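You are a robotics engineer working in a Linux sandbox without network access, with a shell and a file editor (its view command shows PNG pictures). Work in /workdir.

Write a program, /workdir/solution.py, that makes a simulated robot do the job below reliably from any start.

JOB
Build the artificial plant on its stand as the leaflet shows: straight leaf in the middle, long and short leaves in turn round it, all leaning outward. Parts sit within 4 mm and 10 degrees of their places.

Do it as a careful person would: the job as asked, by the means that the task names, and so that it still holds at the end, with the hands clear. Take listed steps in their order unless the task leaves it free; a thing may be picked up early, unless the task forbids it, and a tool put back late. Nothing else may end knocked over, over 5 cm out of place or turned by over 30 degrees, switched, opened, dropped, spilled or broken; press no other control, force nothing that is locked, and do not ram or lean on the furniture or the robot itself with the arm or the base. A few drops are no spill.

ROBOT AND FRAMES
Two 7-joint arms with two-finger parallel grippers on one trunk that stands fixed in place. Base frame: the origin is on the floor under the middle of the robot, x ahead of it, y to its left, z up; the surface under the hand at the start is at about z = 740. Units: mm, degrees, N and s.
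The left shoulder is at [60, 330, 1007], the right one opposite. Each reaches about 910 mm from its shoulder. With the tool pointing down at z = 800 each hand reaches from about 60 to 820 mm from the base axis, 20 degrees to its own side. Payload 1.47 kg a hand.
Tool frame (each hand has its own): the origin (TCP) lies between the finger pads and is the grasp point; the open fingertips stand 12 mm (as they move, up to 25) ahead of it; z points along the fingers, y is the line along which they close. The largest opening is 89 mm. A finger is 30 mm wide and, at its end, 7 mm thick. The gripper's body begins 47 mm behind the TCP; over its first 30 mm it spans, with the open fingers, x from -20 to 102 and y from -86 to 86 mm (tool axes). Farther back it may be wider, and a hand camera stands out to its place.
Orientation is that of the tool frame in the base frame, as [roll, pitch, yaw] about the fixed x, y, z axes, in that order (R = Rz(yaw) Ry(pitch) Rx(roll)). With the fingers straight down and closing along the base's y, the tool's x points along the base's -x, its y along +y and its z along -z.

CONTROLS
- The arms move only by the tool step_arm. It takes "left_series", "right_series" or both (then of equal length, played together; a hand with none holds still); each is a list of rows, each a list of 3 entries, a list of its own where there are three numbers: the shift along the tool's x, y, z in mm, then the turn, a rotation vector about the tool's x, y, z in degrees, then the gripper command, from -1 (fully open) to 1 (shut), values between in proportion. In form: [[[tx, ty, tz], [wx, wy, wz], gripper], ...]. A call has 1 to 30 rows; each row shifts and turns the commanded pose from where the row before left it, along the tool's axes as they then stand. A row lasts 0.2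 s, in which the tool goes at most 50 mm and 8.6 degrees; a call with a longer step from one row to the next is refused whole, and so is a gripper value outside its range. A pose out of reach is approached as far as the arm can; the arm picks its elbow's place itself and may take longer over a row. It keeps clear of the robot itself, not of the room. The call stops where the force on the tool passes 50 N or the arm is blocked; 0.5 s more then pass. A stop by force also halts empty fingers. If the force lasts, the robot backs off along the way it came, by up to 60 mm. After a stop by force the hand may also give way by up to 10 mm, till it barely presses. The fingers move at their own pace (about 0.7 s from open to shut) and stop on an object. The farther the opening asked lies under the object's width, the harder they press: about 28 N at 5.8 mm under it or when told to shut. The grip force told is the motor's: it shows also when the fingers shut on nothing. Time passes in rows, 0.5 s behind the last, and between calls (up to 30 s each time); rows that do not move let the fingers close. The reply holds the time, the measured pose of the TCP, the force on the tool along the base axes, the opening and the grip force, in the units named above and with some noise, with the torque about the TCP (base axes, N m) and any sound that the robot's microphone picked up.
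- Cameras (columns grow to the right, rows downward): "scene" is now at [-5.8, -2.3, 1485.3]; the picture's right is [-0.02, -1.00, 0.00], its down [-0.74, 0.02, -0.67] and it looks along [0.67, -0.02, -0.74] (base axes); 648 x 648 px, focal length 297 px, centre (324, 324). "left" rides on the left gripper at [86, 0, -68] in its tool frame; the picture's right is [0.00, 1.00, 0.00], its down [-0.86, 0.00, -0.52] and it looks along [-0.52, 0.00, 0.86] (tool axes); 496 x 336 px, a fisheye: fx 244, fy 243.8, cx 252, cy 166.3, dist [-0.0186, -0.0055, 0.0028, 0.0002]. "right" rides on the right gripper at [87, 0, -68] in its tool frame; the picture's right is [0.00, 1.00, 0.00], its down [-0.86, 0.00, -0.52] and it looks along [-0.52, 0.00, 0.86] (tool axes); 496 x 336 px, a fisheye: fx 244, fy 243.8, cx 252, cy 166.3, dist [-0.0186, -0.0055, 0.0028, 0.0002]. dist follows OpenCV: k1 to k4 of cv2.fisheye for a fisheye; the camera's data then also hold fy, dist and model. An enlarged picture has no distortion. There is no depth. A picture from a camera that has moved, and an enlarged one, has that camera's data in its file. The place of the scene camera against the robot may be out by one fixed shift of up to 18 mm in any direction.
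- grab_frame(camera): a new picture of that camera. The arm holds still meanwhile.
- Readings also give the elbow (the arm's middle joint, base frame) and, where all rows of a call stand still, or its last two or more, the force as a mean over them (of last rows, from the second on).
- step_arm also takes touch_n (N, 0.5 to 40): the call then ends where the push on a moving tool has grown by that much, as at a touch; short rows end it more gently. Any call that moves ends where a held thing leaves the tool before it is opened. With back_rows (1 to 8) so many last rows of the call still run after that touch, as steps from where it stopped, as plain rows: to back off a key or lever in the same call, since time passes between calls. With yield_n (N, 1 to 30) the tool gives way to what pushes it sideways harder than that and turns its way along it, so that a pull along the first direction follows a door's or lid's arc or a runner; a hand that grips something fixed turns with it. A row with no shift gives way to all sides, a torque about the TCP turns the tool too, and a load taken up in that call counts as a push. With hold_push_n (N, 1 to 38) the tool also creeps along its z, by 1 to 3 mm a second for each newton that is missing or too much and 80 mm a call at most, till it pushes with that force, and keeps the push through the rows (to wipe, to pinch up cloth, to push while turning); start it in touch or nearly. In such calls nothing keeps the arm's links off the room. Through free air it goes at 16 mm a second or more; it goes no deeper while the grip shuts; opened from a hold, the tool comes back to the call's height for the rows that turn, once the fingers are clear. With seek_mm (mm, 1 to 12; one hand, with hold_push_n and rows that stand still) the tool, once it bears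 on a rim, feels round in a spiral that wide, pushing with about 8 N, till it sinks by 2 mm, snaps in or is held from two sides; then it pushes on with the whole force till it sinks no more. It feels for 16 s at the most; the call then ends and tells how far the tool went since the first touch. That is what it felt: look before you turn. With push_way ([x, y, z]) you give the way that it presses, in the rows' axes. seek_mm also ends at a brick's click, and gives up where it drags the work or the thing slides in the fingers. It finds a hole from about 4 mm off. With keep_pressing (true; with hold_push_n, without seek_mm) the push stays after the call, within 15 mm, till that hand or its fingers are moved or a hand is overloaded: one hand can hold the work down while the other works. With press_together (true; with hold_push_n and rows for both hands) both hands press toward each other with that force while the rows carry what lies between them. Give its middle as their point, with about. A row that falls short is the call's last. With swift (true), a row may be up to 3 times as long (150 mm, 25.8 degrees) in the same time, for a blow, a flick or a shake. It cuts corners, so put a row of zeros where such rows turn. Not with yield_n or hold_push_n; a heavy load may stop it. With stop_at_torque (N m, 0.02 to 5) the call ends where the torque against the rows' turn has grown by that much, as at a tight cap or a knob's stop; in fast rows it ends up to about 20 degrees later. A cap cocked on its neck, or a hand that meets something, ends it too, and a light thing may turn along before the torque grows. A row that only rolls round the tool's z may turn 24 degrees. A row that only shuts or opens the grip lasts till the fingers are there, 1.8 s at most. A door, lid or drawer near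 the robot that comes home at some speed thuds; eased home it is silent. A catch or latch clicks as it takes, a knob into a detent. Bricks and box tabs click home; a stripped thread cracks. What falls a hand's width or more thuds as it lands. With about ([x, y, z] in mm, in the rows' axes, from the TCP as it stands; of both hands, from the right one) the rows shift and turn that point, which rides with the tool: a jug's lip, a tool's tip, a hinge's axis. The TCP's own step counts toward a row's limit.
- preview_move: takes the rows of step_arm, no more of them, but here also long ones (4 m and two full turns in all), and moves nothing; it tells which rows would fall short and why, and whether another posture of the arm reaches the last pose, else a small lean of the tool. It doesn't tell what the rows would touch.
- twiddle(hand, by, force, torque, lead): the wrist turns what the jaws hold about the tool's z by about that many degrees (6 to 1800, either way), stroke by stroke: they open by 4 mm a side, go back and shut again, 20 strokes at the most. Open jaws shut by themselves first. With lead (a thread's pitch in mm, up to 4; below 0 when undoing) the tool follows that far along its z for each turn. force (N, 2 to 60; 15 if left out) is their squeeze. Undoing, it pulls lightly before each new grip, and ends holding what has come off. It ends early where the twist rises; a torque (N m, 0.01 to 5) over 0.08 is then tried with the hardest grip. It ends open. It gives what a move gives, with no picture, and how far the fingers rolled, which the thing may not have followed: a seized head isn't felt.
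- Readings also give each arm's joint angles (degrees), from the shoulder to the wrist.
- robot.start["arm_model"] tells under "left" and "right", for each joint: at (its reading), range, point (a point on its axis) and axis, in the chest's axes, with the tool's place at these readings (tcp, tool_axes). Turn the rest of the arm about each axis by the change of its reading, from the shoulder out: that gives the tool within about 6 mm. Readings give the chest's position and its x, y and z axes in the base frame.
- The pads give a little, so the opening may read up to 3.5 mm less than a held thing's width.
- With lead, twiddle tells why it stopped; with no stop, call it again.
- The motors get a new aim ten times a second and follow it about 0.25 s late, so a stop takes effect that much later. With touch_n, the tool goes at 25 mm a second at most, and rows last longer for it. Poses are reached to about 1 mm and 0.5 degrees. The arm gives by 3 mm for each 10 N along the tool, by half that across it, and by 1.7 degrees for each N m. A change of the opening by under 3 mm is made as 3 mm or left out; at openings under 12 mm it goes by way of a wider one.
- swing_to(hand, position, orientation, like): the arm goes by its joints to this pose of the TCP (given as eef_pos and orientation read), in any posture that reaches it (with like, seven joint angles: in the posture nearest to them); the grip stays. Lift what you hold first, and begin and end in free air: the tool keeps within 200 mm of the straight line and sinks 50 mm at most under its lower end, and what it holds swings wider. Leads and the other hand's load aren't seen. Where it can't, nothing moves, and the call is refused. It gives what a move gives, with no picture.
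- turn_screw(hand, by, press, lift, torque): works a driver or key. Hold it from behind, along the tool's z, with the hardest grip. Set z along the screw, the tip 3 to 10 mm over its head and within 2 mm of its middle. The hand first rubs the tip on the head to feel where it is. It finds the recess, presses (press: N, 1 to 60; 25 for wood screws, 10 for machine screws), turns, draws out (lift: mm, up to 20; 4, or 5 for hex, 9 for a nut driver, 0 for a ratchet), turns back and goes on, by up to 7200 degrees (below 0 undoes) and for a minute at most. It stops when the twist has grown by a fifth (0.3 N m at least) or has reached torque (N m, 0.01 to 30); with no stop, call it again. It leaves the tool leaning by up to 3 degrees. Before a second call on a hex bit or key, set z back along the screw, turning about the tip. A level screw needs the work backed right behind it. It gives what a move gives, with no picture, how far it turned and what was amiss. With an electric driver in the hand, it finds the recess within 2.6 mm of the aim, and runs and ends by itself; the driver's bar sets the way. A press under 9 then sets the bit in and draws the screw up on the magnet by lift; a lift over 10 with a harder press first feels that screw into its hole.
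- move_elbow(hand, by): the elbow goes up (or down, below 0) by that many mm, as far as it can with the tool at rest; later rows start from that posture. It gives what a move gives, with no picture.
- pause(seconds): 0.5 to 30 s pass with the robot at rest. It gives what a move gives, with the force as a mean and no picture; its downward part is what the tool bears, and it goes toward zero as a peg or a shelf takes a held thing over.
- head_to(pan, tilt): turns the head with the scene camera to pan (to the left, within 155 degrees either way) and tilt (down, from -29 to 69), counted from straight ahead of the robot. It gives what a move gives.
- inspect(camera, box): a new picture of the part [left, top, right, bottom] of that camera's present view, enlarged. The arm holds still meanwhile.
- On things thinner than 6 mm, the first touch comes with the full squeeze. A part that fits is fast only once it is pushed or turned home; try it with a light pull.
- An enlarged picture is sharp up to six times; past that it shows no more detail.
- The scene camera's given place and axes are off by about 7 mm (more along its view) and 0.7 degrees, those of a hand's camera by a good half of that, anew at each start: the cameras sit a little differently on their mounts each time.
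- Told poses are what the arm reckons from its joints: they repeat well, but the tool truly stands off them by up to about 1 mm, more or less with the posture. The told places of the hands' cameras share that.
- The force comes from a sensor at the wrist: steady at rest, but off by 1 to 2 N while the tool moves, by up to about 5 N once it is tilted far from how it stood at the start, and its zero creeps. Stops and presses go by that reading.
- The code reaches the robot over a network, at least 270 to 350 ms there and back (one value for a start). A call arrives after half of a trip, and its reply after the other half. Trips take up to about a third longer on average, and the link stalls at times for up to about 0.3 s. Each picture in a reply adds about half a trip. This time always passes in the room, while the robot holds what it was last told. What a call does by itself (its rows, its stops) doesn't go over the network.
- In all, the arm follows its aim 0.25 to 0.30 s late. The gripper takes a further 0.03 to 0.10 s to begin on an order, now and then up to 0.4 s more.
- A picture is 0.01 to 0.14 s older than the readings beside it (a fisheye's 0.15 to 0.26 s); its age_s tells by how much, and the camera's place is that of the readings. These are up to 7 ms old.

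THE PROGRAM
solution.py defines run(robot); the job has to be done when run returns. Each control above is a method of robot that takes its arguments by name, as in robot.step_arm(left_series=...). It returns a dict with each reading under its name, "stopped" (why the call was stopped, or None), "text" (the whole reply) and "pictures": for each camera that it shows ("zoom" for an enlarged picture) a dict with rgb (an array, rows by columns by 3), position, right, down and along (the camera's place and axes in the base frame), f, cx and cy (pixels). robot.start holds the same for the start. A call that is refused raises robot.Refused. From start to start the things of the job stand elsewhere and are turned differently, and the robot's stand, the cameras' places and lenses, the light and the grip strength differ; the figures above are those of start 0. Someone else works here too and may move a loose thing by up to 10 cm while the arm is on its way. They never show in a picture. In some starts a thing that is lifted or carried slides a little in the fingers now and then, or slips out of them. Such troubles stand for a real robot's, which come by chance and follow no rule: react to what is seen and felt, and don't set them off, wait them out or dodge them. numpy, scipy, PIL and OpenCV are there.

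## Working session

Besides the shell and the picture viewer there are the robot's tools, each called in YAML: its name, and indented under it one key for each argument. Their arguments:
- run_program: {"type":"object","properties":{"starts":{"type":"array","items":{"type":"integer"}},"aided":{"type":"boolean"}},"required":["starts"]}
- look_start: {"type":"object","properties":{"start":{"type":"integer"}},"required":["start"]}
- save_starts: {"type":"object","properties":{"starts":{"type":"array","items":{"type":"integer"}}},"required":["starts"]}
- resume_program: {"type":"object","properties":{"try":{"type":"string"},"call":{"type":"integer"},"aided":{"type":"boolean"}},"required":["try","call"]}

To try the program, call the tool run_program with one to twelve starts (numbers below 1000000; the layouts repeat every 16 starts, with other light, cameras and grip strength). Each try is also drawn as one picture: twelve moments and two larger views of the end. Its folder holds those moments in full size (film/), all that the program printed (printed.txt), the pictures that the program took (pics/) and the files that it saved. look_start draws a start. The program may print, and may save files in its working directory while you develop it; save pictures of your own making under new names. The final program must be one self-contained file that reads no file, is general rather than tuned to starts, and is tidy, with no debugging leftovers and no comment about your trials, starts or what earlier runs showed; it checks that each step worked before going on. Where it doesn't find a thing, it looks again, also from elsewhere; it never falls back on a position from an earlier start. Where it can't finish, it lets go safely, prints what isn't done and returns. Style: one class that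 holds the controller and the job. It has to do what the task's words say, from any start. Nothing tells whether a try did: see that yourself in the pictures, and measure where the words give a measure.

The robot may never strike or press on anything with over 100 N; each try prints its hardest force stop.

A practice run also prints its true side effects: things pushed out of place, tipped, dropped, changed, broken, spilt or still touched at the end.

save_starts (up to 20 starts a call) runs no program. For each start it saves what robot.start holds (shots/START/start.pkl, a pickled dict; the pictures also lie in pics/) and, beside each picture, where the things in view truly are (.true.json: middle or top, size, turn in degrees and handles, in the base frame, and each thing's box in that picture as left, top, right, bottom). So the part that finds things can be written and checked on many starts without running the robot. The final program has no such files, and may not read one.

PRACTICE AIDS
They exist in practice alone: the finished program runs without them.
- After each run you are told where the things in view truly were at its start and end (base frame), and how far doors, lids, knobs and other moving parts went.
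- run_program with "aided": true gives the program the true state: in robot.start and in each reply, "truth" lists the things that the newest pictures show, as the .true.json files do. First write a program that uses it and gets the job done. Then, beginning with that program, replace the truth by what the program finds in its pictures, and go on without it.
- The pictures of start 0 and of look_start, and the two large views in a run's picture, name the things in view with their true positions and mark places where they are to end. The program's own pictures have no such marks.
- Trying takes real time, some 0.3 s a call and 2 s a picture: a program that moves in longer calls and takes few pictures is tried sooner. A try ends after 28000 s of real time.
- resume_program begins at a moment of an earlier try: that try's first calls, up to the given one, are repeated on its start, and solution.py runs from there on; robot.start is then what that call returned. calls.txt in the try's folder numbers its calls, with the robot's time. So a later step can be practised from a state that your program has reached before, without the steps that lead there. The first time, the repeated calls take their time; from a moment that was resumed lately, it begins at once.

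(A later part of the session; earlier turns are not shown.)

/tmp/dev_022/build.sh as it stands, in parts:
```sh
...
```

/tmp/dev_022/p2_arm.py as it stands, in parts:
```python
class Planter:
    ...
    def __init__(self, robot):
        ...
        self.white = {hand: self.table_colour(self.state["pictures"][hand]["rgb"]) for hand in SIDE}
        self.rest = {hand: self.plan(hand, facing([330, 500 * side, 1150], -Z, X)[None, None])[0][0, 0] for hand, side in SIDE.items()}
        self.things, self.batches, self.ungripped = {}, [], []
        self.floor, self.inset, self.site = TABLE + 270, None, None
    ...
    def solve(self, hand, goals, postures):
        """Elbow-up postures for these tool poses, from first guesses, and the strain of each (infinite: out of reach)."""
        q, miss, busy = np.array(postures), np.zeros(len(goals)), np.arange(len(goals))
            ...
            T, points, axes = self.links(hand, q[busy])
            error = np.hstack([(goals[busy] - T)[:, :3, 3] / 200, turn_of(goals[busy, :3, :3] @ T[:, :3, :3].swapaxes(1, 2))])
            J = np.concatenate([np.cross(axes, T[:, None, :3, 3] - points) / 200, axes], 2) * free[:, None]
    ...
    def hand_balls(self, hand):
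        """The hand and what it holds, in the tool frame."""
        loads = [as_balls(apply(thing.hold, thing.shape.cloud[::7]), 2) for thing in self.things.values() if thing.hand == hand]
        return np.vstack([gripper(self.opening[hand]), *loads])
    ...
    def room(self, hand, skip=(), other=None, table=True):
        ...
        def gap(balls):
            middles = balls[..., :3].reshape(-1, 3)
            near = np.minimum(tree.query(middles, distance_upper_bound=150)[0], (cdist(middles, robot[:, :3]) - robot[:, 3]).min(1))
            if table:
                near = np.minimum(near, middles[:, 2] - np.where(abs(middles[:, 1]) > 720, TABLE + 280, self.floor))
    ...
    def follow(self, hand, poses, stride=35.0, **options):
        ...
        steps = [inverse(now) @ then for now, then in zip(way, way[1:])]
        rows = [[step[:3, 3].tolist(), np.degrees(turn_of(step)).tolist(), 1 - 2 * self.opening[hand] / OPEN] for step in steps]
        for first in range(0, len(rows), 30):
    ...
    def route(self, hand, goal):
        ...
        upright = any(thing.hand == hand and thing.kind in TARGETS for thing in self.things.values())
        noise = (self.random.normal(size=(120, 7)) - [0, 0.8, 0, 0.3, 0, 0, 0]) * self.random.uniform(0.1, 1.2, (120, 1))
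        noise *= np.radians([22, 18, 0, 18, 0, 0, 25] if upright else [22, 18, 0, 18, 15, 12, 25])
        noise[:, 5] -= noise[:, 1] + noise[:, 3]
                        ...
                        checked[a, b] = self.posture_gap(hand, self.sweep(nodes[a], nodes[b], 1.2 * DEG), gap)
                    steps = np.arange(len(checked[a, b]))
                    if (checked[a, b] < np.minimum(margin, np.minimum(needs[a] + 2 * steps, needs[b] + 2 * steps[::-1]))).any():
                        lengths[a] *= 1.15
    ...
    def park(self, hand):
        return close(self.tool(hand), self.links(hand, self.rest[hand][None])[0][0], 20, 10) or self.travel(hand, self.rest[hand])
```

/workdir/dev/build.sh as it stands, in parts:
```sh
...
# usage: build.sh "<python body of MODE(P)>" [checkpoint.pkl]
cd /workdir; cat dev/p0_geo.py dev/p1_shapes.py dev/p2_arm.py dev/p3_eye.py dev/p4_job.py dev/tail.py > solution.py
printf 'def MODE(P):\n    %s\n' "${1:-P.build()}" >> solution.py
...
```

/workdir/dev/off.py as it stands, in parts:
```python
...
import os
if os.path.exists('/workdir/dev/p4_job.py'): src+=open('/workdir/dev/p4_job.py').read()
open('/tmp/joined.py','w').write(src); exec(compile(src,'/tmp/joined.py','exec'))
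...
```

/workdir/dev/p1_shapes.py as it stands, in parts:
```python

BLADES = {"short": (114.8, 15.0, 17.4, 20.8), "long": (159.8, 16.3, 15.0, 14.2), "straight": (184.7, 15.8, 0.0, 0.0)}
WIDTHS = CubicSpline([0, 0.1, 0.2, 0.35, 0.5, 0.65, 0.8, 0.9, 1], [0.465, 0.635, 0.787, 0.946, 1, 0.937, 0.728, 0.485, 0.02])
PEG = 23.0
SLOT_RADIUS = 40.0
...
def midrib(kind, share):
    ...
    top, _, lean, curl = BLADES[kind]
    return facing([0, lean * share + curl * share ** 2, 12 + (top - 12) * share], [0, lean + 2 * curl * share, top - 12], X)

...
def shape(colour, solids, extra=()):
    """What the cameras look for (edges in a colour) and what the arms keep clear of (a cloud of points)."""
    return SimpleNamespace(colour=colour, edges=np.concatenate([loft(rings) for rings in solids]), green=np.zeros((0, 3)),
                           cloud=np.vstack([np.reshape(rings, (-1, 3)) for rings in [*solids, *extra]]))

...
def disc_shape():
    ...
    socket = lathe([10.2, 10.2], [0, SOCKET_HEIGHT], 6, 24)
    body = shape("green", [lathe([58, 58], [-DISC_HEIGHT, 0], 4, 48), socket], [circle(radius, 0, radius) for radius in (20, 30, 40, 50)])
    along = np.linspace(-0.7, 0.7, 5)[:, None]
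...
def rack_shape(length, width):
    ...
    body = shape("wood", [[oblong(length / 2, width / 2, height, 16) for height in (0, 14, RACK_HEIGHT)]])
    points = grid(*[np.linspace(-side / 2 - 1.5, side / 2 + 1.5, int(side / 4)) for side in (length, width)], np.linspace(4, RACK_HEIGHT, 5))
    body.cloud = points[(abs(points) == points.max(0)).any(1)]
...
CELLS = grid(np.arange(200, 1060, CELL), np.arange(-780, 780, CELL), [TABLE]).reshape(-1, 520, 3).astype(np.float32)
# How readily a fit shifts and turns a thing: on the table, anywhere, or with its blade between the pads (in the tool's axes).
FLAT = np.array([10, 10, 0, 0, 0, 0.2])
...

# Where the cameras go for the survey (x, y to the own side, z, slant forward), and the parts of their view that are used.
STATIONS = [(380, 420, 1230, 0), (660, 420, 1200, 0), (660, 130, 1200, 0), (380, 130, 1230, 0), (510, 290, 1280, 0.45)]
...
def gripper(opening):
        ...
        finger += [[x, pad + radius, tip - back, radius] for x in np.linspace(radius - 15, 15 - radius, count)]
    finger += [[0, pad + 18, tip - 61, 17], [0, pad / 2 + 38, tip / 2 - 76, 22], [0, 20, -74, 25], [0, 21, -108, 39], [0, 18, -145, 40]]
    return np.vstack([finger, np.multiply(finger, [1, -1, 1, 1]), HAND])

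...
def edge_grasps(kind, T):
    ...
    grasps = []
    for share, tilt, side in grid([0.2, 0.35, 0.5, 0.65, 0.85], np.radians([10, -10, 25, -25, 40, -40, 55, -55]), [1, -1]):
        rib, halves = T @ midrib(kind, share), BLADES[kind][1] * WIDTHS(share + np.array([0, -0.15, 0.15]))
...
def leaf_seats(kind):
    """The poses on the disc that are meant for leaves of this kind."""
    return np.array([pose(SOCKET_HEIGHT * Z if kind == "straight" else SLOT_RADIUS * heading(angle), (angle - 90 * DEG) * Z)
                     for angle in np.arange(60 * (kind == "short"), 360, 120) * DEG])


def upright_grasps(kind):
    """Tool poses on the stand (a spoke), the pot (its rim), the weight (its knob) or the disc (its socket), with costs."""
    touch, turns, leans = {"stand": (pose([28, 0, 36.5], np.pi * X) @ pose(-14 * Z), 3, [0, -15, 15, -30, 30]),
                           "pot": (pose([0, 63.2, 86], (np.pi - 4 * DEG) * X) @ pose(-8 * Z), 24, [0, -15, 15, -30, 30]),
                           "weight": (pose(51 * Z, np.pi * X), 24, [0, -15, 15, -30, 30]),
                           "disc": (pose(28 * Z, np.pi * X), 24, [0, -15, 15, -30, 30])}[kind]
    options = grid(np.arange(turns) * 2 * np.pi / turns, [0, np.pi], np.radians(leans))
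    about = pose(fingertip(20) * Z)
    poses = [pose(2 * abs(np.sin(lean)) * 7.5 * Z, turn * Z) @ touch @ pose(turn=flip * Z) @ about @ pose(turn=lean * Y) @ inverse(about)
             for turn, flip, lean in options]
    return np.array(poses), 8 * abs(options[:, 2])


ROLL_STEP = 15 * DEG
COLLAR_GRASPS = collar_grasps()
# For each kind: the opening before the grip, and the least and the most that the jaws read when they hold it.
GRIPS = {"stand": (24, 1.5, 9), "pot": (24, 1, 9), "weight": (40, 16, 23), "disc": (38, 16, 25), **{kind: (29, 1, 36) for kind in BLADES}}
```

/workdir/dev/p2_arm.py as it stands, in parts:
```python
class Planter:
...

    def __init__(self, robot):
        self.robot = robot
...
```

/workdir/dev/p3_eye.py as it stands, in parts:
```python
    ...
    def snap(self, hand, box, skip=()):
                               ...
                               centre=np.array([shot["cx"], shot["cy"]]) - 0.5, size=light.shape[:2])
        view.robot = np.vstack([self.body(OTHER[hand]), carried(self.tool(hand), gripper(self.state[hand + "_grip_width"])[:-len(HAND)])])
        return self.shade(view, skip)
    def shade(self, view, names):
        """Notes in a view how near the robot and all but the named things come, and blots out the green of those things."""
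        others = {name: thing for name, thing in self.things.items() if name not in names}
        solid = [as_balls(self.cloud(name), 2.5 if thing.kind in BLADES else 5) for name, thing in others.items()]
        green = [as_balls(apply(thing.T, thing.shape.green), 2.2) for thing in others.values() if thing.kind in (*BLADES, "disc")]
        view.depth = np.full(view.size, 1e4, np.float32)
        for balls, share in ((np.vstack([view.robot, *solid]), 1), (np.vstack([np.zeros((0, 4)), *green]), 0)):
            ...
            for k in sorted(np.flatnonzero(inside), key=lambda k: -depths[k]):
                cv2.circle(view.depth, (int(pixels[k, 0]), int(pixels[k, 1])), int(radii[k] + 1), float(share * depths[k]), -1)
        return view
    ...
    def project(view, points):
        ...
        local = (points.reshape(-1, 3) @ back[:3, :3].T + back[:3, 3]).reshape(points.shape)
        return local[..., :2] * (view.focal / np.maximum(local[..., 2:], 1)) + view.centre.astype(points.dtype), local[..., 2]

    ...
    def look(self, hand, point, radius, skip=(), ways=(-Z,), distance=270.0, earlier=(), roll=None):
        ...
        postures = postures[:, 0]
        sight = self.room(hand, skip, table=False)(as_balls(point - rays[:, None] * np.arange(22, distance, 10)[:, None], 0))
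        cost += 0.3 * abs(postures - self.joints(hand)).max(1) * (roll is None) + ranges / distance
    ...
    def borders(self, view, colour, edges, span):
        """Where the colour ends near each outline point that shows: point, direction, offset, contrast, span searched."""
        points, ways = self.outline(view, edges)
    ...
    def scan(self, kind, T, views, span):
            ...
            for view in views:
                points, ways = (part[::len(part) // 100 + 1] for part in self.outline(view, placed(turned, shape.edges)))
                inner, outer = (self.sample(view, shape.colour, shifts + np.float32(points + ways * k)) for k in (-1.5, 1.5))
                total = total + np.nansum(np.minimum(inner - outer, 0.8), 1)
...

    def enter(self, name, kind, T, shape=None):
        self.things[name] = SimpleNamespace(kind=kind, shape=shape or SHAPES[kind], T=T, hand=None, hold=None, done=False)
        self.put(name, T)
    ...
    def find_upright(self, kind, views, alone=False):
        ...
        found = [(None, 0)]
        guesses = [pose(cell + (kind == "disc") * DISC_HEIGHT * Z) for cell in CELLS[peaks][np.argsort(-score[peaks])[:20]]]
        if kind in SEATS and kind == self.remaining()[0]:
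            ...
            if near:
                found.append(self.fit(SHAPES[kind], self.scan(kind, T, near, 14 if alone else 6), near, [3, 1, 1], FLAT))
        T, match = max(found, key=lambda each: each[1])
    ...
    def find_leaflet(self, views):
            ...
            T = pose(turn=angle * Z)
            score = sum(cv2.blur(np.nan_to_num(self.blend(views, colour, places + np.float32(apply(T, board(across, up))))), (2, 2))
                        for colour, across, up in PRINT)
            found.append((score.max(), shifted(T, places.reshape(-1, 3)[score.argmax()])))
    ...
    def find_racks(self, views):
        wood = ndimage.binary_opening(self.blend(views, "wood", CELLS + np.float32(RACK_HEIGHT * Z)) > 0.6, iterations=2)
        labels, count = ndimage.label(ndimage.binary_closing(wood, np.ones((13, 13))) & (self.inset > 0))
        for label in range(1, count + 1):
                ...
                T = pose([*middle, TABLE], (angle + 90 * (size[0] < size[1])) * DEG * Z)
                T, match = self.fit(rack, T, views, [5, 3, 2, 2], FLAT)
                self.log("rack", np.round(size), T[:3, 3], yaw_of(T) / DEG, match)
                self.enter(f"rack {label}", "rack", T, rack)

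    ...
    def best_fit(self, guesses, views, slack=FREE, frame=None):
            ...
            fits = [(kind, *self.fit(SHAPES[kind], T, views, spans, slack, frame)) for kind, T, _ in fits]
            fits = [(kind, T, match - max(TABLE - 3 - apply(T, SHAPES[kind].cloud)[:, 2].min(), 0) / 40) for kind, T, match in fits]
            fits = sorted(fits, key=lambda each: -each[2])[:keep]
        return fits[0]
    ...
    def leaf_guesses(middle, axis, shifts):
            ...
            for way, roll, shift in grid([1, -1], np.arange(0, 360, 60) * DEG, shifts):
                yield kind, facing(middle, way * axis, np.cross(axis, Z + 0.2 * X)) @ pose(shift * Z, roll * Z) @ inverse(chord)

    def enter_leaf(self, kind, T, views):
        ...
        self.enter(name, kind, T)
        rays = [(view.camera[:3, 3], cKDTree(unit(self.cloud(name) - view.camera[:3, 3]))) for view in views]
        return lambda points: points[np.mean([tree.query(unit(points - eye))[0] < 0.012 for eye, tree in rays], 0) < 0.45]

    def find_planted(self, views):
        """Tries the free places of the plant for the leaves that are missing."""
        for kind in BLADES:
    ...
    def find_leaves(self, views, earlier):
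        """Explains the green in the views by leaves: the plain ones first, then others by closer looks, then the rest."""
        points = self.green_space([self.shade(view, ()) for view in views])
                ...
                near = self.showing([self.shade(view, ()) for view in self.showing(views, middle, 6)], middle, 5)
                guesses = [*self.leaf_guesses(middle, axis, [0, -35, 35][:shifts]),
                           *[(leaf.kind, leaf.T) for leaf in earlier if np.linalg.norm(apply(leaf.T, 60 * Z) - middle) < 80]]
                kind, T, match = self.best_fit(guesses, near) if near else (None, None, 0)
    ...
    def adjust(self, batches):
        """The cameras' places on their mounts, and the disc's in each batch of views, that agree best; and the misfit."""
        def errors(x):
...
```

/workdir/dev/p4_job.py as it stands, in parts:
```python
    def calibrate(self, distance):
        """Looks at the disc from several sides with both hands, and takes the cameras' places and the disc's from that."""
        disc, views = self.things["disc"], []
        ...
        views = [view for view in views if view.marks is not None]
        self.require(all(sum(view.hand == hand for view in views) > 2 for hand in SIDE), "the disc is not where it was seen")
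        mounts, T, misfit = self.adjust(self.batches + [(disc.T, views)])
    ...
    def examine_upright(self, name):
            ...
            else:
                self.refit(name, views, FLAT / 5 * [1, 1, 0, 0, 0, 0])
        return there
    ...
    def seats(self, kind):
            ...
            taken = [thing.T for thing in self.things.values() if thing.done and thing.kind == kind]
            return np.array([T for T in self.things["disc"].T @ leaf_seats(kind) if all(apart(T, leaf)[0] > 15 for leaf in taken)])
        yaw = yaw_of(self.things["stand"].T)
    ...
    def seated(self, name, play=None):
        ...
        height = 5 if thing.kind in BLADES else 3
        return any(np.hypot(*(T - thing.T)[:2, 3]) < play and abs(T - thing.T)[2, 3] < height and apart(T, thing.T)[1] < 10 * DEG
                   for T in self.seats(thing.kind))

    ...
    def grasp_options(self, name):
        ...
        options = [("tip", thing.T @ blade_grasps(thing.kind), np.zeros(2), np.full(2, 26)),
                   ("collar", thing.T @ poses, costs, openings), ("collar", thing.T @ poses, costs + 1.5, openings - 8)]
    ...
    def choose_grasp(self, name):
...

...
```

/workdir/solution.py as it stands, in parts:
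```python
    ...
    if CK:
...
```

```bash
cd /workdir; cp -r dev /tmp/dev_pre_tidy; cat > /tmp/tidy1.py <<'EOF'
exec(open('/workdir/dev/ed.py').read())
f='p1_shapes.py'
sub(f,'''WIDTHS = CubicSpline([0, 0.1, 0.2, 0.35, 0.5, 0.65, 0.8, 0.9, 1], [0.465''','''WIDTHS = CubicSpline([0, 0.1, 0.2, 0.35, 0.5, 0.65, 0.8, 0.9, 1],
                     [0.465''')
sub(f,'''BLADES = {''','''# For each kind of leaf: the tip's height, half the blade's width, and how far it leans and curls outward.
BLADES = {''')
sub(f,'''    return facing([0, lean * share + curl * share ** 2, 12 + (top - 12) * share], [0, lean + 2 * curl * share, top - 12], X)''',
'''    place = [0, lean * share + curl * share ** 2, 12 + (top - 12) * share]
    return facing(place, [0, lean + 2 * curl * share, top - 12], X)''')
sub(f,'''    return SimpleNamespace(colour=colour, edges=np.concatenate([loft(rings) for rings in solids]), green=np.zeros((0, 3)),
                           cloud=np.vstack([np.reshape(rings, (-1, 3)) for rings in [*solids, *extra]]))''',
'''    edges = np.concatenate([loft(rings) for rings in solids])
    cloud = np.vstack([np.reshape(rings, (-1, 3)) for rings in [*solids, *extra]])
    return SimpleNamespace(colour=colour, edges=edges, cloud=cloud, green=np.zeros((0, 3)))''')
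sub(f,'''    body = shape("green", [lathe([58, 58], [-DISC_HEIGHT, 0], 4, 48), socket], [circle(radius, 0, radius) for radius in (20, 30, 40, 50)])''',
'''    top = [circle(radius, 0, radius) for radius in (20, 30, 40, 50)]
    body = shape("green", [lathe([58, 58], [-DISC_HEIGHT, 0], 4, 48), socket], top)''')
sub(f,'''    points = grid(*[np.linspace(-side / 2 - 1.5, side / 2 + 1.5, int(side / 4)) for side in (length, width)], np.linspace(4, RACK_HEIGHT, 5))''',
'''    sides = [np.linspace(-side / 2 - 1.5, side / 2 + 1.5, int(side / 4)) for side in (length, width)]
    points = grid(*sides, np.linspace(4, RACK_HEIGHT, 5))''')
sub(f,'''# How readily a fit shifts and turns a thing: on the table, anywhere, or with its blade between the pads (in the tool's axes).''',
'''# How readily a fit shifts and turns a thing: on the table, anywhere, between the pads (in the tool's axes), in a slot.''')
sub(f,'''# Where the cameras go for the survey (x, y to the own side, z, slant forward), and the parts of their view that are used.''',
'''# Where the cameras go for the survey (x, y to the own side, z, slant forward), and the parts of the view that are used.''')
sub(f,'''    finger += [[0, pad + 18, tip - 61, 17], [0, pad / 2 + 38, tip / 2 - 76, 22], [0, 20, -74, 25], [0, 21, -108, 39], [0, 18, -145, 40]]
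    return np.vstack([finger, np.multiply(finger, [1, -1, 1, 1]), HAND])''',
'''    finger += [[0, pad + 18, tip - 61, 17], [0, pad / 2 + 38, tip / 2 - 76, 22]]
    half = finger + [[0, 20, -74, 25], [0, 21, -108, 39], [0, 18, -145, 40]]
    return np.vstack([half, np.multiply(half, [1, -1, 1, 1]), HAND])''')
sub(f,'''    for share, tilt, side in grid([0.2, 0.35, 0.5, 0.65, 0.85], np.radians([10, -10, 25, -25, 40, -40, 55, -55]), [1, -1]):''',
'''    tilts = np.radians([10, -10, 25, -25, 40, -40, 55, -55])
    for share, tilt, side in grid([0.2, 0.35, 0.5, 0.65, 0.85], tilts, [1, -1]):''')
sub(f,'''    return np.array([pose(SOCKET_HEIGHT * Z if kind == "straight" else SLOT_RADIUS * heading(angle), (angle - 90 * DEG) * Z)
                     for angle in np.arange(60 * (kind == "short"), 360, 120) * DEG])''',
'''    angles = np.arange(60 * (kind == "short"), 360, 120) * DEG
    places = [SOCKET_HEIGHT * Z if kind == "straight" else SLOT_RADIUS * heading(angle) for angle in angles]
    return np.array([pose(place, (angle - 90 * DEG) * Z) for place, angle in zip(places, angles)])''')
put(f,'upright_grasps','''
def upright_grasps(kind):
    """Tool poses on the stand's spoke, the pot's rim, the weight's knob or the disc's socket, with their costs."""
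    touch, turns = {"stand": (pose([28, 0, 36.5], np.pi * X) @ pose(-14 * Z), 3),
                    "pot": (pose([0, 63.2, 86], (np.pi - 4 * DEG) * X) @ pose(-8 * Z), 24),
                    "weight": (pose(51 * Z, np.pi * X), 24),
                    "disc": (pose(28 * Z, np.pi * X), 24)}[kind]
    options = grid(np.arange(turns) * 2 * np.pi / turns, [0, np.pi], np.radians([0, -15, 15, -30, 30]))
    tip, poses = pose(fingertip(20) * Z), []
    for turn, flip, lean in options:
        upright = pose(15 * abs(np.sin(lean)) * Z, turn * Z) @ touch @ pose(turn=flip * Z)
        poses.append(upright @ tip @ pose(turn=lean * Y) @ inverse(tip))
    return np.array(poses), 8 * abs(options[:, 2])
''')
sub(f,'''"disc": (38, 16, 25), **{kind''','''"disc": (38, 16, 25),
         **{kind''')

f='p2_arm.py'
sub(f,'''        self.rest = {hand: self.plan(hand, facing([330, 500 * side, 1150], -Z, X)[None, None])[0][0, 0] for hand, side in SIDE.items()}''',
'''        self.rest = {hand: self.plan(hand, facing([330, 500 * side, 1150], -Z, X)[None, None])[0][0, 0]
                     for hand, side in SIDE.items()}''')
sub(f,'''for these tool poses, from first guesses, and the strain of each (infinite: out of reach)."""''','''for these tool poses, from first guesses, and their strain (infinite: out of reach)."""''')
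sub(f,'''            error = np.hstack([(goals[busy] - T)[:, :3, 3] / 200, turn_of(goals[busy, :3, :3] @ T[:, :3, :3].swapaxes(1, 2))])''',
'''            turns = turn_of(goals[busy, :3, :3] @ T[:, :3, :3].swapaxes(1, 2))
            error = np.hstack([(goals[busy] - T)[:, :3, 3] / 200, turns])''')
sub(f,'''        loads = [as_balls(apply(thing.hold, thing.shape.cloud[::7]), 2) for thing in self.things.values() if thing.hand == hand]''',
'''        held = [thing for thing in self.things.values() if thing.hand == hand]
        loads = [as_balls(apply(thing.hold, thing.shape.cloud[::7]), 2) for thing in held]''')
sub(f,'''            near = np.minimum(tree.query(middles, distance_upper_bound=150)[0], (cdist(middles, robot[:, :3]) - robot[:, 3]).min(1))''',
'''            near = np.minimum(tree.query(middles, distance_upper_bound=150)[0],
                              (cdist(middles, robot[:, :3]) - robot[:, 3]).min(1))''')
sub(f,'''        rows = [[step[:3, 3].tolist(), np.degrees(turn_of(step)).tolist(), 1 - 2 * self.opening[hand] / OPEN] for step in steps]''',
'''        grip = 1 - 2 * self.opening[hand] / OPEN
        rows = [[step[:3, 3].tolist(), np.degrees(turn_of(step)).tolist(), grip] for step in steps]''')
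sub(f,'''        noise = (self.random.normal(size=(120, 7)) - [0, 0.8, 0, 0.3, 0, 0, 0]) * self.random.uniform(0.1, 1.2, (120, 1))
''','''        noise = self.random.normal(size=(120, 7)) - [0, 0.8, 0, 0.3, 0, 0, 0]
        noise *= self.random.uniform(0.1, 1.2, (120, 1))
''')
sub(f,'''                    steps = np.arange(len(checked[a, b]))
                    if (checked[a, b] < np.minimum(margin, np.minimum(needs[a] + 2 * steps, needs[b] + 2 * steps[::-1]))).any():''',
'''                    ramp = 2 * np.arange(len(checked[a, b]))
                    if (checked[a, b] < np.minimum(margin, np.minimum(needs[a] + ramp, needs[b] + ramp[::-1]))).any():''')
sub(f,'''        return close(self.tool(hand), self.links(hand, self.rest[hand][None])[0][0], 20, 10) or self.travel(hand, self.rest[hand])''',
'''        parked = close(self.tool(hand), self.links(hand, self.rest[hand][None])[0][0], 20, 10)
        return parked or self.travel(hand, self.rest[hand])''')

f='p3_eye.py'
sub(f,'''        view.robot = np.vstack([self.body(OTHER[hand]), carried(self.tool(hand), gripper(self.state[hand + "_grip_width"])[:-len(HAND)])])''',
'''        fingers = gripper(self.state[hand + "_grip_width"])[:-len(HAND)]
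        view.robot = np.vstack([self.body(OTHER[hand]), carried(self.tool(hand), fingers)])''')
sub(f,'''"""Notes in a view how near the robot and all but the named things come, and blots out the green of those things."""''',
'''"""Notes in a view how near the robot and all but the named things come, and blots out those things' green."""''')
sub(f,'''        green = [as_balls(apply(thing.T, thing.shape.green), 2.2) for thing in others.values() if thing.kind in (*BLADES, "disc")]''',
'''        green = [as_balls(apply(thing.T, thing.shape.green), 2.2)
                 for thing in others.values() if thing.kind in (*BLADES, "disc")]''')
sub(f,'''                cv2.circle(view.depth, (int(pixels[k, 0]), int(pixels[k, 1])), int(radii[k] + 1), float(share * depths[k]), -1)''',
'''                centre = int(pixels[k, 0]), int(pixels[k, 1])
                cv2.circle(view.depth, centre, int(radii[k] + 1), float(share * depths[k]), -1)''')
sub(f,'''        return local[..., :2] * (view.focal / np.maximum(local[..., 2:], 1)) + view.centre.astype(points.dtype), local[..., 2]''',
'''        pixels = local[..., :2] * (view.focal / np.maximum(local[..., 2:], 1)) + view.centre.astype(points.dtype)
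        return pixels, local[..., 2]''')
sub(f,'''        sight = self.room(hand, skip, table=False)(as_balls(point - rays[:, None] * np.arange(22, distance, 10)[:, None], 0))''',
'''        lines = point - rays[:, None] * np.arange(22, distance, 10)[:, None]
        sight = self.room(hand, skip, table=False)(as_balls(lines, 0))''')
sub(f,'''"""Where the colour ends near each outline point that shows: point, direction, offset, contrast, span searched."""''',
'''"""Where the colour ends near each outline point that shows: point, direction, offset, contrast and span."""''')
sub(f,'''                points, ways = (part[::len(part) // 100 + 1] for part in self.outline(view, placed(turned, shape.edges)))
                inner, outer = (self.sample(view, shape.colour, shifts + np.float32(points + ways * k)) for k in (-1.5, 1.5))''',
'''                outline = self.outline(view, placed(turned, shape.edges))
                points, ways = (part[::len(part) // 100 + 1] for part in outline)
                inner, outer = (self.sample(view, shape.colour, shifts + np.float32(points + ways * k))
                                for k in (-1.5, 1.5))''')
sub(f,'''        self.things[name] = SimpleNamespace(kind=kind, shape=shape or SHAPES[kind], T=T, hand=None, hold=None, done=False)''',
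'''        form = form or SHAPES[kind]
        self.things[name] = SimpleNamespace(kind=kind, shape=form, T=T, hand=None, hold=None, done=False)''')
sub(f,'def enter(self, name, kind, T, shape=None):','def enter(self, name, kind, T, form=None):')
sub(f,'''        guesses = [pose(cell + (kind == "disc") * DISC_HEIGHT * Z) for cell in CELLS[peaks][np.argsort(-score[peaks])[:20]]]''',
'''        cells = CELLS[peaks][np.argsort(-score[peaks])[:20]]
        guesses = [pose(cell + (kind == "disc") * DISC_HEIGHT * Z) for cell in cells]''')
sub(f,'''                found.append(self.fit(SHAPES[kind], self.scan(kind, T, near, 14 if alone else 6), near, [3, 1, 1], FLAT))''',
'''                T = self.scan(kind, T, near, 14 if alone else 6)
                found.append(self.fit(SHAPES[kind], T, near, [3, 1, 1], FLAT))''')
sub(f,'''            score = sum(cv2.blur(np.nan_to_num(self.blend(views, colour, places + np.float32(apply(T, board(across, up))))), (2, 2))
                        for colour, across, up in PRINT)''',
'''            layers = [self.blend(views, colour, places + np.float32(apply(T, board(across, up))))
                      for colour, across, up in PRINT]
            score = sum(cv2.blur(np.nan_to_num(layer), (2, 2)) for layer in layers)''')
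sub(f,'''        wood = ndimage.binary_opening(self.blend(views, "wood", CELLS + np.float32(RACK_HEIGHT * Z)) > 0.6, iterations=2)
''','''        wood = self.blend(views, "wood", CELLS + np.float32(RACK_HEIGHT * Z)) > 0.6
        wood = ndimage.binary_opening(wood, iterations=2)
''')
sub(f,'''                T, match = self.fit(rack, T, views, [5, 3, 2, 2], FLAT)
                self.log("rack", np.round(size), T[:3, 3], yaw_of(T) / DEG, match)
                self.enter(f"rack {label}", "rack", T, rack)''','''                self.enter(f"rack {label}", "rack", self.fit(rack, T, views, [5, 3, 2, 2], FLAT)[0], rack)
                self.log("rack", np.round(size), self.things[f"rack {label}"].T[:3, 3])''')
sub(f,'''            fits = [(kind, T, match - max(TABLE - 3 - apply(T, SHAPES[kind].cloud)[:, 2].min(), 0) / 40) for kind, T, match in fits]''',
'''            fits = [(kind, T, match - max(TABLE - 3 - apply(T, SHAPES[kind].cloud)[:, 2].min(), 0) / 40)
                    for kind, T, match in fits]''')
sub(f,'''                yield kind, facing(middle, way * axis, np.cross(axis, Z + 0.2 * X)) @ pose(shift * Z, roll * Z) @ inverse(chord)''',
'''                line = facing(middle, way * axis, np.cross(axis, Z + 0.2 * X))
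                yield kind, line @ pose(shift * Z, roll * Z) @ inverse(chord)''')
sub(f,'''        rays = [(view.camera[:3, 3], cKDTree(unit(self.cloud(name) - view.camera[:3, 3]))) for view in views]
        return lambda points: points[np.mean([tree.query(unit(points - eye))[0] < 0.012 for eye, tree in rays], 0) < 0.45]''',
'''        rays = [(view.camera[:3, 3], cKDTree(unit(self.cloud(name) - view.camera[:3, 3]))) for view in views]

        def unexplained(points):
            return points[np.mean([tree.query(unit(points - eye))[0] < 0.012 for eye, tree in rays], 0) < 0.45]
        return unexplained''')
sub(f,'''"""Explains the green in the views by leaves: the plain ones first, then others by closer looks, then the rest."""''',
'''"""Explains the green in the views by leaves: plain ones first, then others by closer looks, then the rest."""''')
sub(f,'''                guesses = [*self.leaf_guesses(middle, axis, [0, -35, 35][:shifts]),
                           *[(leaf.kind, leaf.T) for leaf in earlier if np.linalg.norm(apply(leaf.T, 60 * Z) - middle) < 80]]''',
'''                guesses = list(self.leaf_guesses(middle, axis, [0, -35, 35][:shifts]))
                guesses += [(leaf.kind, leaf.T) for leaf in earlier
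                            if np.linalg.norm(apply(leaf.T, 60 * Z) - middle) < 80]''')
sub(f,'''"""The cameras' places on their mounts, and the disc's in each batch of views, that agree best; and the misfit."""''',
'''"""The cameras' places on their mounts that suit all batches of views best, the disc's last pose, the misfit."""''')

f='p4_job.py'
sub(f,'''"""Looks at the disc from several sides with both hands, and takes the cameras' places and the disc's from that."""''',
'''"""Looks at the disc from several sides with both hands, to measure the cameras' places and the disc's."""''')
sub(f,'''        self.require(all(sum(view.hand == hand for view in views) > 2 for hand in SIDE), "the disc is not where it was seen")''',
'''        counts = [sum(view.hand == hand for view in views) for hand in SIDE]
        self.require(min(counts) > 2, "the disc is not where it was seen")''')
sub(f,'''            return np.array([T for T in self.things["disc"].T @ leaf_seats(kind) if all(apart(T, leaf)[0] > 15 for leaf in taken)])''',
'''            slots = self.things["disc"].T @ leaf_seats(kind)
            return np.array([T for T in slots if all(apart(T, leaf)[0] > 15 for leaf in taken)])''')
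sub(f,'''        return any(np.hypot(*(T - thing.T)[:2, 3]) < play and abs(T - thing.T)[2, 3] < height and apart(T, thing.T)[1] < 10 * DEG
                   for T in self.seats(thing.kind))''',
'''        return any(np.hypot(*(T - thing.T)[:2, 3]) < play and abs(T - thing.T)[2, 3] < height
                   and apart(T, thing.T)[1] < 10 * DEG for T in self.seats(thing.kind))''')
sub(f,'''                   ("collar", thing.T @ poses, costs, openings), ("collar", thing.T @ poses, costs + 1.5, openings - 8)]''',
'''                   ("collar", thing.T @ poses, costs, openings),
                   ("collar", thing.T @ poses, costs + 1.5, openings - 8)]''')
sub(f,'''            gap, cost = self.room(hand, [name], other, table=False), np.full(len(poses), np.inf)
            hopeful = costs < (best.cost if best else np.inf)''','''            gap, cost = self.room(hand, [name], other, table=False), np.full(len(poses), np.inf)
            hopeful = costs < least''')
sub(f,'''        best = None
        for (spot''','''        best, least = None, np.inf
        for (spot''')
sub(f,'''                some = np.flatnonzero(hopeful & (openings == opening))
                some = some[underside(carried(poses[some], gripper(opening))) > TABLE + 0.8]
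                gaps = np.min([gap(carried(poses[some] @ pose(-back * Z), gripper(opening))) for back in (0, 20, 60)], 0)''',
'''                some, balls = np.flatnonzero(hopeful & (openings == opening)), gripper(opening)
                some = some[underside(carried(poses[some], balls)) > TABLE + 0.8]
                gaps = np.min([gap(carried(poses[some] @ pose(-back * Z), balls)) for back in (0, 20, 60)], 0)''')
sub(f,'''            some = np.flatnonzero(cost < (best.cost if best else np.inf))''','''            some = np.flatnonzero(cost < least)''')
sub(f,'''            if strain[k] + cost[some[k]] < (best.cost if best else np.inf):
                best = SimpleNamespace(hand=hand, spot=spot, cost=strain[k] + cost[some[k]], opening=openings[some[k]],
                                       posture=postures[k, 1], pose=inverse(self.things[name].T) @ poses[some[k]])''',
'''            if strain[k] + cost[some[k]] < least:
                least = strain[k] + cost[some[k]]
                best = SimpleNamespace(hand=hand, spot=spot, cost=least, opening=openings[some[k]],
                                       posture=postures[k, 1], pose=inverse(self.things[name].T) @ poses[some[k]])''')
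sub(f,'''        gaps = np.minimum(self.room(hand, table=False)(carried(tools, gripper(self.state[hand + "_grip_width"] + 14))),
                          self.room(hand, skip, table=False)(carried(tools, self.hand_balls(hand))))
        cost += np.where(gaps > 1, 2 * np.exp(-abs(gaps) / 25), np.inf) + 0.5 * abs(postures[:, 0] - self.joints(hand)).max(1)''',
'''        gaps = np.minimum(self.room(hand, table=False)(carried(tools, gripper(self.state[hand + "_grip_width"] + 14))),
                          self.room(hand, skip, table=False)(carried(tools, self.hand_balls(hand))))
        cost += np.where(gaps > 1, 2 * np.exp(-abs(gaps) / 25), np.inf)
        cost += 0.5 * abs(postures[:, 0] - self.joints(hand)).max(1)''')
sub(f,'''        cells = cells[(np.linalg.norm(cells - self.site, axis=1) > 220) & (cells[:, 0] < 680) & (cells[:, 1] * SIDE[thing.hand] > -200)]
        cells = cells[others.query(cells[:, :2])[0] > 45]''',
'''        cells = cells[(cells[:, 0] < 680) & (cells[:, 1] * SIDE[thing.hand] > -200)]
        cells = cells[(np.linalg.norm(cells - self.site, axis=1) > 220) & (others.query(cells[:, :2])[0] > 45)]''')
sub(f,'''                harm[ndimage.map_coordinates(self.inset, ((points - CELLS[0, 0])[..., :2] / CELL).T, order=0).min(0) < 15] = np.inf''',
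'''                inset = ndimage.map_coordinates(self.inset, ((points - CELLS[0, 0])[..., :2] / CELL).T, order=0)
                harm[inset.min(0) < 15] = np.inf''')
sub(f,'''"""The best stroke on a leaf that the nearer hand can make, with the leaves that have to be taken out of its way."""''',
'''"""The best stroke on a leaf that the nearer hand can make, with the leaves that are in its way."""''')
sub(f,'''            tools = np.array([facing(start, np.tan(tilt) * unit(unit(ray) + self.random.normal(size=3) * [0.2, 0.2, 0]) - Z,
                                     self.random.normal(size=3)) for tilt in tilts])''',
'''            ways = np.tan(tilts)[:, None] * unit(unit(ray) + self.random.normal(size=(count, 3)) * [0.2, 0.2, 0]) - Z
            tools = np.array([facing(start, way, self.random.normal(size=3)) for way in ways])''')
sub(f,'''                    sliding = carried(between(thing.T, outcome, np.linspace(0, 1, 12)), as_balls(thing.shape.cloud[::15], 15))
                    swept = np.vstack([*sliding, *balls[clear][k]])
                    blockers = [key for key in movable if (cdist(self.cloud(key), swept[:, :3]) - swept[:, 3]).min() < 10]''',
'''                    path = between(thing.T, outcome, np.linspace(0, 1, 12))
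                    swept = np.vstack([*carried(path, as_balls(thing.shape.cloud[::15], 15)), *balls[clear][k]])
                    blockers = [key for key in movable
                                if (cdist(self.cloud(key), swept[:, :3]) - swept[:, 3]).min() < 10]''')
sub(f,'''        self.move(hand, shifted(self.aim[hand], stroke.shift), 2, touch_n=10, hold_push_n=3.5, push_way=(-tool[2, :3]).tolist())''',
'''        down = (-tool[2, :3]).tolist()
        self.move(hand, shifted(self.aim[hand], stroke.shift), 2, touch_n=10, hold_push_n=3.5, push_way=down)''')
sub(f,'''        if views and not (self.refit(base, views, FLAT / 5 * [1, 1, 0, 0, 0, 0]) and close(self.things[base].T, seat, 5, 5)):''',
'''        if views and not (self.refit(base, views, SLIDING) and close(self.things[base].T, seat, 5, 5)):''')
sub(f,'''                self.refit(name, views, FLAT / 5 * [1, 1, 0, 0, 0, 0])''','''                self.refit(name, views, SLIDING)''')
sub('p1_shapes.py','''# How readily a fit shifts and turns a thing: on the table, anywhere, between the pads (in the tool's axes), in a slot.
FLAT = np.array([10, 10, 0, 0, 0, 0.2])
FREE = np.array([10, 10, 10, 0.2, 0.2, 0.2])
''','''# How readily a fit shifts and turns a thing: anywhere, on the table, on its seat, between the pads (in the tool's
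# axes), or standing in a slot.
FREE = np.array([10, 10, 10, 0.2, 0.2, 0.2])
FLAT = np.array([10, 10, 0, 0, 0, 0.2])
SLIDING = np.array([2, 2, 0, 0, 0, 0])
''')
sub(f,'''"""Postures in which the hand at a leaf's collar and the other one can meet, and the other's grasp on the blade."""''',
'''"""Postures in which the hand at a leaf's collar can meet the other one, and that one's grasp on the blade."""''')
sub(f,'''        ahead = self.plan(taker, np.stack([tools, shifted(tools, 60 * Z), tools @ pose(-55 * Z)], 1))[1].reshape(-1, len(grasps)).min(0)''',
'''        tracks = np.stack([tools, shifted(tools, 60 * Z), tools @ pose(-55 * Z)], 1)
        ahead = self.plan(taker, tracks)[1].reshape(-1, len(grasps)).min(0)''')
sub(f,'''            self.require(self.travel(giver, giving) and self.holds(giver), f"the {name} was not brought to the other hand")''',
'''            arrived = self.travel(giver, giving)
            self.require(arrived and self.holds(giver), f"the {name} was not brought to the other hand")''')
sub(f,'''        fits = [self.fit(disc.shape.mouths, disc.T, [view], [3, 2, 1, 0.5, 0.5], np.array([2, 2, 0, 0, 0, 0.005])) for view in views]''',
'''        slack = np.array([2, 2, 0, 0, 0, 0.005])
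        fits = [self.fit(disc.shape.mouths, disc.T, [view], [3, 2, 1, 0.5, 0.5], slack) for view in views]''')
sub(f,'''            tilt = pose(-PEG * Z, self.random.uniform(-1, 1, 3) * [1, 1, 0.3] * min(count / 4, 0.8) * DEG) @ pose(PEG * Z)
            self.move(thing.hand, goal @ tilt @ inverse(thing.hold), 10)''',
'''            tilt = self.random.uniform(-1, 1, 3) * [1, 1, 0.3] * min(count / 4, 0.8) * DEG
            self.move(thing.hand, goal @ pose(-PEG * Z, tilt) @ pose(PEG * Z) @ inverse(thing.hold), 10)''')
sub(f,'''        out = (disc.T @ slot)[:3, 1]
        self.require(self.look(helper, apply(disc.T @ slot, 15 * Z), 62, [name, "disc"], [out - 0.9 * Z, -out - 0.9 * Z], 220),
                     "the other camera cannot see the slot")''',
'''        faces = [side * (disc.T @ slot)[:3, 1] - 0.9 * Z for side in (1, -1)]
        views = self.look(helper, apply(disc.T @ slot, 15 * Z), 62, [name, "disc"], faces, 220)
        self.require(views, "the other camera cannot see the slot")''')
sub(f,'''        offsets = [0 * Z] + [size * heading(k * 90 * DEG + turn) for size, turn in ((0.7, 0), (1.2, 45 * DEG)) for k in (1, 3, 0, 2)]''',
'''        offsets = [0 * Z] + [size * heading(k * 90 * DEG + turn)
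                             for size, turn in ((0.7, 0), (1.2, 45 * DEG)) for k in (1, 3, 0, 2)]''')
sub(f,'''                costs[name] = 0 if self.seated(name) else (grasp.cost if grasp else 30) + 10 * bool(self.hindrance(name))''',
'''                cost = (grasp.cost if grasp else 30) + 10 * bool(self.hindrance(name))
                costs[name] = 0 if self.seated(name) else cost''')
EOF
python /tmp/tidy1.py; for f in dev/p*.py; do awk -v f=$f 'length>120 && !/self\.log\(/ {print f":"NR": "$0}' $f; done
```

```text
dev/p4_job.py:198:         """The ways to take a thing, in groups: the spot that is gripped, tool poses, costs, openings before the grip."""
```

```bash
cd /workdir; export OMP_NUM_THREADS=1 OPENBLAS_NUM_THREADS=1; cat > /tmp/tidy2.py <<'EOF'
exec(open('/workdir/dev/ed.py').read())
f='p4_job.py'
sub(f,'''"""The ways to take a thing, in groups: the spot that is gripped, tool poses, costs, openings before the grip."""''',
'''"""The ways to take a thing, in groups: the spot gripped, tool poses, costs, openings before the grip."""''')
EOF
python /tmp/tidy2.py
cat > dev/final.py <<'EOF'
"""Writes the final solution.py: the parts without the log lines and the development tail."""
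import re, ast, sys
s = "".join(open("/workdir/dev/" + f).read() for f in "p0_geo.py p1_shapes.py p2_arm.py p3_eye.py p4_job.py".split())
s = re.sub(r"^ *self\.log\(.*\n", "", s, flags=re.M)
def sub(a, b):
    global s
    assert s.count(a) == 1, a
    s = s.replace(a, b)
sub("def build(self, surveyed=False):\n        fewest, troubled = len(STEPS), False", "def build(self):\n        fewest, surveyed, troubled = len(STEPS), False, False")
s = s.rstrip("\n") + "\n\n\ndef run(robot):\n    Planter(robot).build()\n"
out = sys.argv[1] if len(sys.argv) > 1 else "/workdir/solution.py"
open(out, "w").write(s)
tree = ast.parse(s)
loads = {n.id for n in ast.walk(tree) if isinstance(n, ast.Name) and isinstance(n.ctx, ast.Load)} | {n.attr for n in ast.walk(tree) if isinstance(n, ast.Attribute) and isinstance(n.ctx, ast.Load)}
for n in ast.walk(tree):
    if isinstance(n, ast.FunctionDef):
        if n.name not in loads and n.name not in ("run", "__init__"): print("unused function", n.name)
        used = {m.id for m in ast.walk(n) if isinstance(m, ast.Name) and isinstance(m.ctx, ast.Load)}
        for v in {m.id for m in ast.walk(n) if isinstance(m, ast.Name) and isinstance(m.ctx, ast.Store)} | {a.arg for a in n.args.args}:
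            if v not in used and v != "_": print("unused", v, "in", n.name)
for n in tree.body:
    if isinstance(n, ast.Assign):
        for m in ast.walk(n.targets[0]):
            if isinstance(m, ast.Name) and m.id not in loads: print("unused constant", m.id)
    if isinstance(n, (ast.Import, ast.ImportFrom)):
        for a in n.names:
            if (a.asname or a.name) not in loads: print("unused import", a.name)
print(len(s.splitlines()), "lines, longest", max(map(len, s.splitlines())))
EOF
python dev/final.py /tmp/final_try.py; dev/build.sh; python - <<'EOF'
import sys, importlib.util, numpy as np
def load(d):
    s="".join(open(d+"/"+f).read() for f in "p0_geo.py p1_shapes.py".split()); g={}; exec(s,g); return g
a,b=load('/tmp/dev_pre_tidy'),load('/workdir/dev')
for k in ["stand","pot","weight","disc"]:
    print(k,[np.allclose(x,y) for x,y in zip(a['upright_grasps'](k),b['upright_grasps'](k))], np.allclose(a['SHAPES'][k].cloud,b['SHAPES'][k].cloud), np.allclose(a['SHAPES'][k].edges,b['SHAPES'][k].edges))
for k in a['BLADES']:
    print(k,np.allclose(a['leaf_seats'](k),b['leaf_seats'](k)),np.allclose(a['SHAPES'][k].cloud,b['SHAPES'][k].cloud))
print(np.allclose(a['gripper'](30),b['gripper'](30)), np.allclose(a['rack_shape'](200,60).cloud,b['rack_shape'](200,60).cloud))
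EOF
sed -n 1,60p dev/synth.py
```

```text
unused cost in strokes
1680 lines, longest 120
1781 solution.py
stand [True, True] True True
pot [True, True] True True
weight [True, True] True True
disc [True, True] True True
short True True
long True True
straight True True
True True
exec(open('/workdir/dev/ck.py').read())
exec(open('/tmp/fitpush.py').read().split("res=[]")[0].split("\n",3)[3].join(["plane=np.array([1,1j,0])\n",""]))
import copy
def bases():
    seen={}
    for d in sorted(glob.glob('/workdir/runs/02[0-2]_*'),reverse=True):
        s=int(d.split('start')[-1])%16
        if s in seen: continue
        cks=sorted(int(re.findall(r'ck(\d+)',f)[0]) for f in glob.glob(d+'/ck*.pkl'))
        seen[s]=pickle.load(open(f'{d}/ck{cks[1]}.pkl','rb'))
    return seen
B=bases()
SH={0:-50,1:0,2:0,3:100,4:100,5:50,6:-100,7:0,8:-50,9:100,10:100,11:0,12:0,13:100,14:50,15:100}
POOL={k:[] for k in BLADES}; REST={k:[] for k in BLADES}
for s,ck in B.items():
    for t in ck['things'].values():
        if t.kind in BLADES:
            c=apply(t.T,SHAPES[t.kind].cloud); m=(c.min(0)+c.max(0))/2
            if c[:,2].max()<TABLE+26: POOL[t.kind].append(m[:2]-[0,SH[s]]); REST[t.kind].append(shifted(t.T,-m*[1,1,0]))
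def layout(seed):
    r=np.random.default_rng(seed); s=r.integers(16); ck=B[s]
    th={n:SimpleNamespace(**vars(t)) for n,t in ck['things'].items() if t.kind not in BLADES}
    for t in th.values(): t.shape=SHAPES.get(t.kind,t.shape)
    for kind in STEPS[4:]:
        tree=cKDTree(np.vstack([apply(t.T,t.shape.cloud) for t in th.values()])[:,:2])
        while True:
            m=POOL[kind][r.integers(len(POOL[kind]))]+[0,SH[s]]+r.normal(size=2)*40
            T=pose([*m,0],r.uniform(0,7)*Z)@REST[kind][r.integers(len(REST[kind]))]
            c=apply(T,SHAPES[kind].cloud)
            inside=any(t.kind=='rack' and (abs(apply(inverse(t.T),c))[:,:2]<t.shape.cloud.max(0)[:2]).all(1).any() for t in th.values())
            L=th['leaflet']; cl=apply(inverse(L.T),c); inside|=((cl[:,0]>0)&(abs(cl[:,1])<210)).any()
            if not inside and tree.query(c[:,:2])[0].min()>2 and m[0]<930 and ndimage.map_coordinates(ck['inset'],((c-CELLS[0,0])[:,:2]/CELL).T,order=0).min()>30: break
        n=next(n for n in (f"{kind} leaf {k}" for k in (1,2,3)) if n not in th)
        th[n]=SimpleNamespace(kind=kind,shape=SHAPES[kind],T=T,hand=None,hold=None,done=False)
    return s,th,ck['inset']
def play(seed,P=None):
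    s,th,inset=layout(seed); P=P or fresh(s); P.things,P.inset,P.floor,P.random,P.ungripped=th,inset,TABLE,np.random.default_rng(seed),[]
    P.site=P.choose_site(); out=[]; trace=[]
    for n,t in th.items():
        if t.kind in BLADES and np.hypot(*(P.cloud(n)-P.site)[:,:2].T).min()<SITE_RADIUS: t.T=shifted(t.T,(np.sign(t.T[1,3])*600-t.T[1,3])*Y+100*X)
    for k in TARGETS: th[k].T=shifted(th[k].T,(P.site-th[k].T[:3,3])*[1,1,0])
    for kind in STEPS[4:]:
        o=[]
        for k in range(6):
            P.attempts=k
            costs={n:P.choose_grasp(n) for n in P.named(kind)}
            n=min(costs,key=lambda n:costs[n].cost if costs[n] else 30); g=costs[n]; t=th[n]
            if g:
                if o or g.cost>7: o.append('%s %.1f'%(g.spot,g.cost)+('' if o else f' {n} {t.T[:2,3].round()}{t.T[:2,2]}'))
                break
            if not o: o.append(f"{n} {t.T[:2,3].round()}{t.T[:2,2]}")
            par=(P.random.uniform(.12,.3),P.random.uniform(35,75),P.random.uniform(.35,.8),9)
            try: st=P.choose_stroke(n)
            except Trouble as e: o.append('STUCK'); trace.append(({a:(b.kind,b.T) for a,b in th.items()},n,None)); break
            if st.blockers:
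                o.append('aside'); b=th[st.blockers[0]]; b.T=shifted(b.T,[450,np.sign(b.T[1,3])*(300+60*k),b.T[2,3]]-b.T[:3,3]); continue
            trace.append(({a:(b.kind,b.T) for a,b in th.items()},n,st))
            t.T=sim(t.kind,t.T,st.tool,st.shift,*par); o.append('push')
        else: o.append('ENDLESS')
        if o: out.append(' '.join(o))
```

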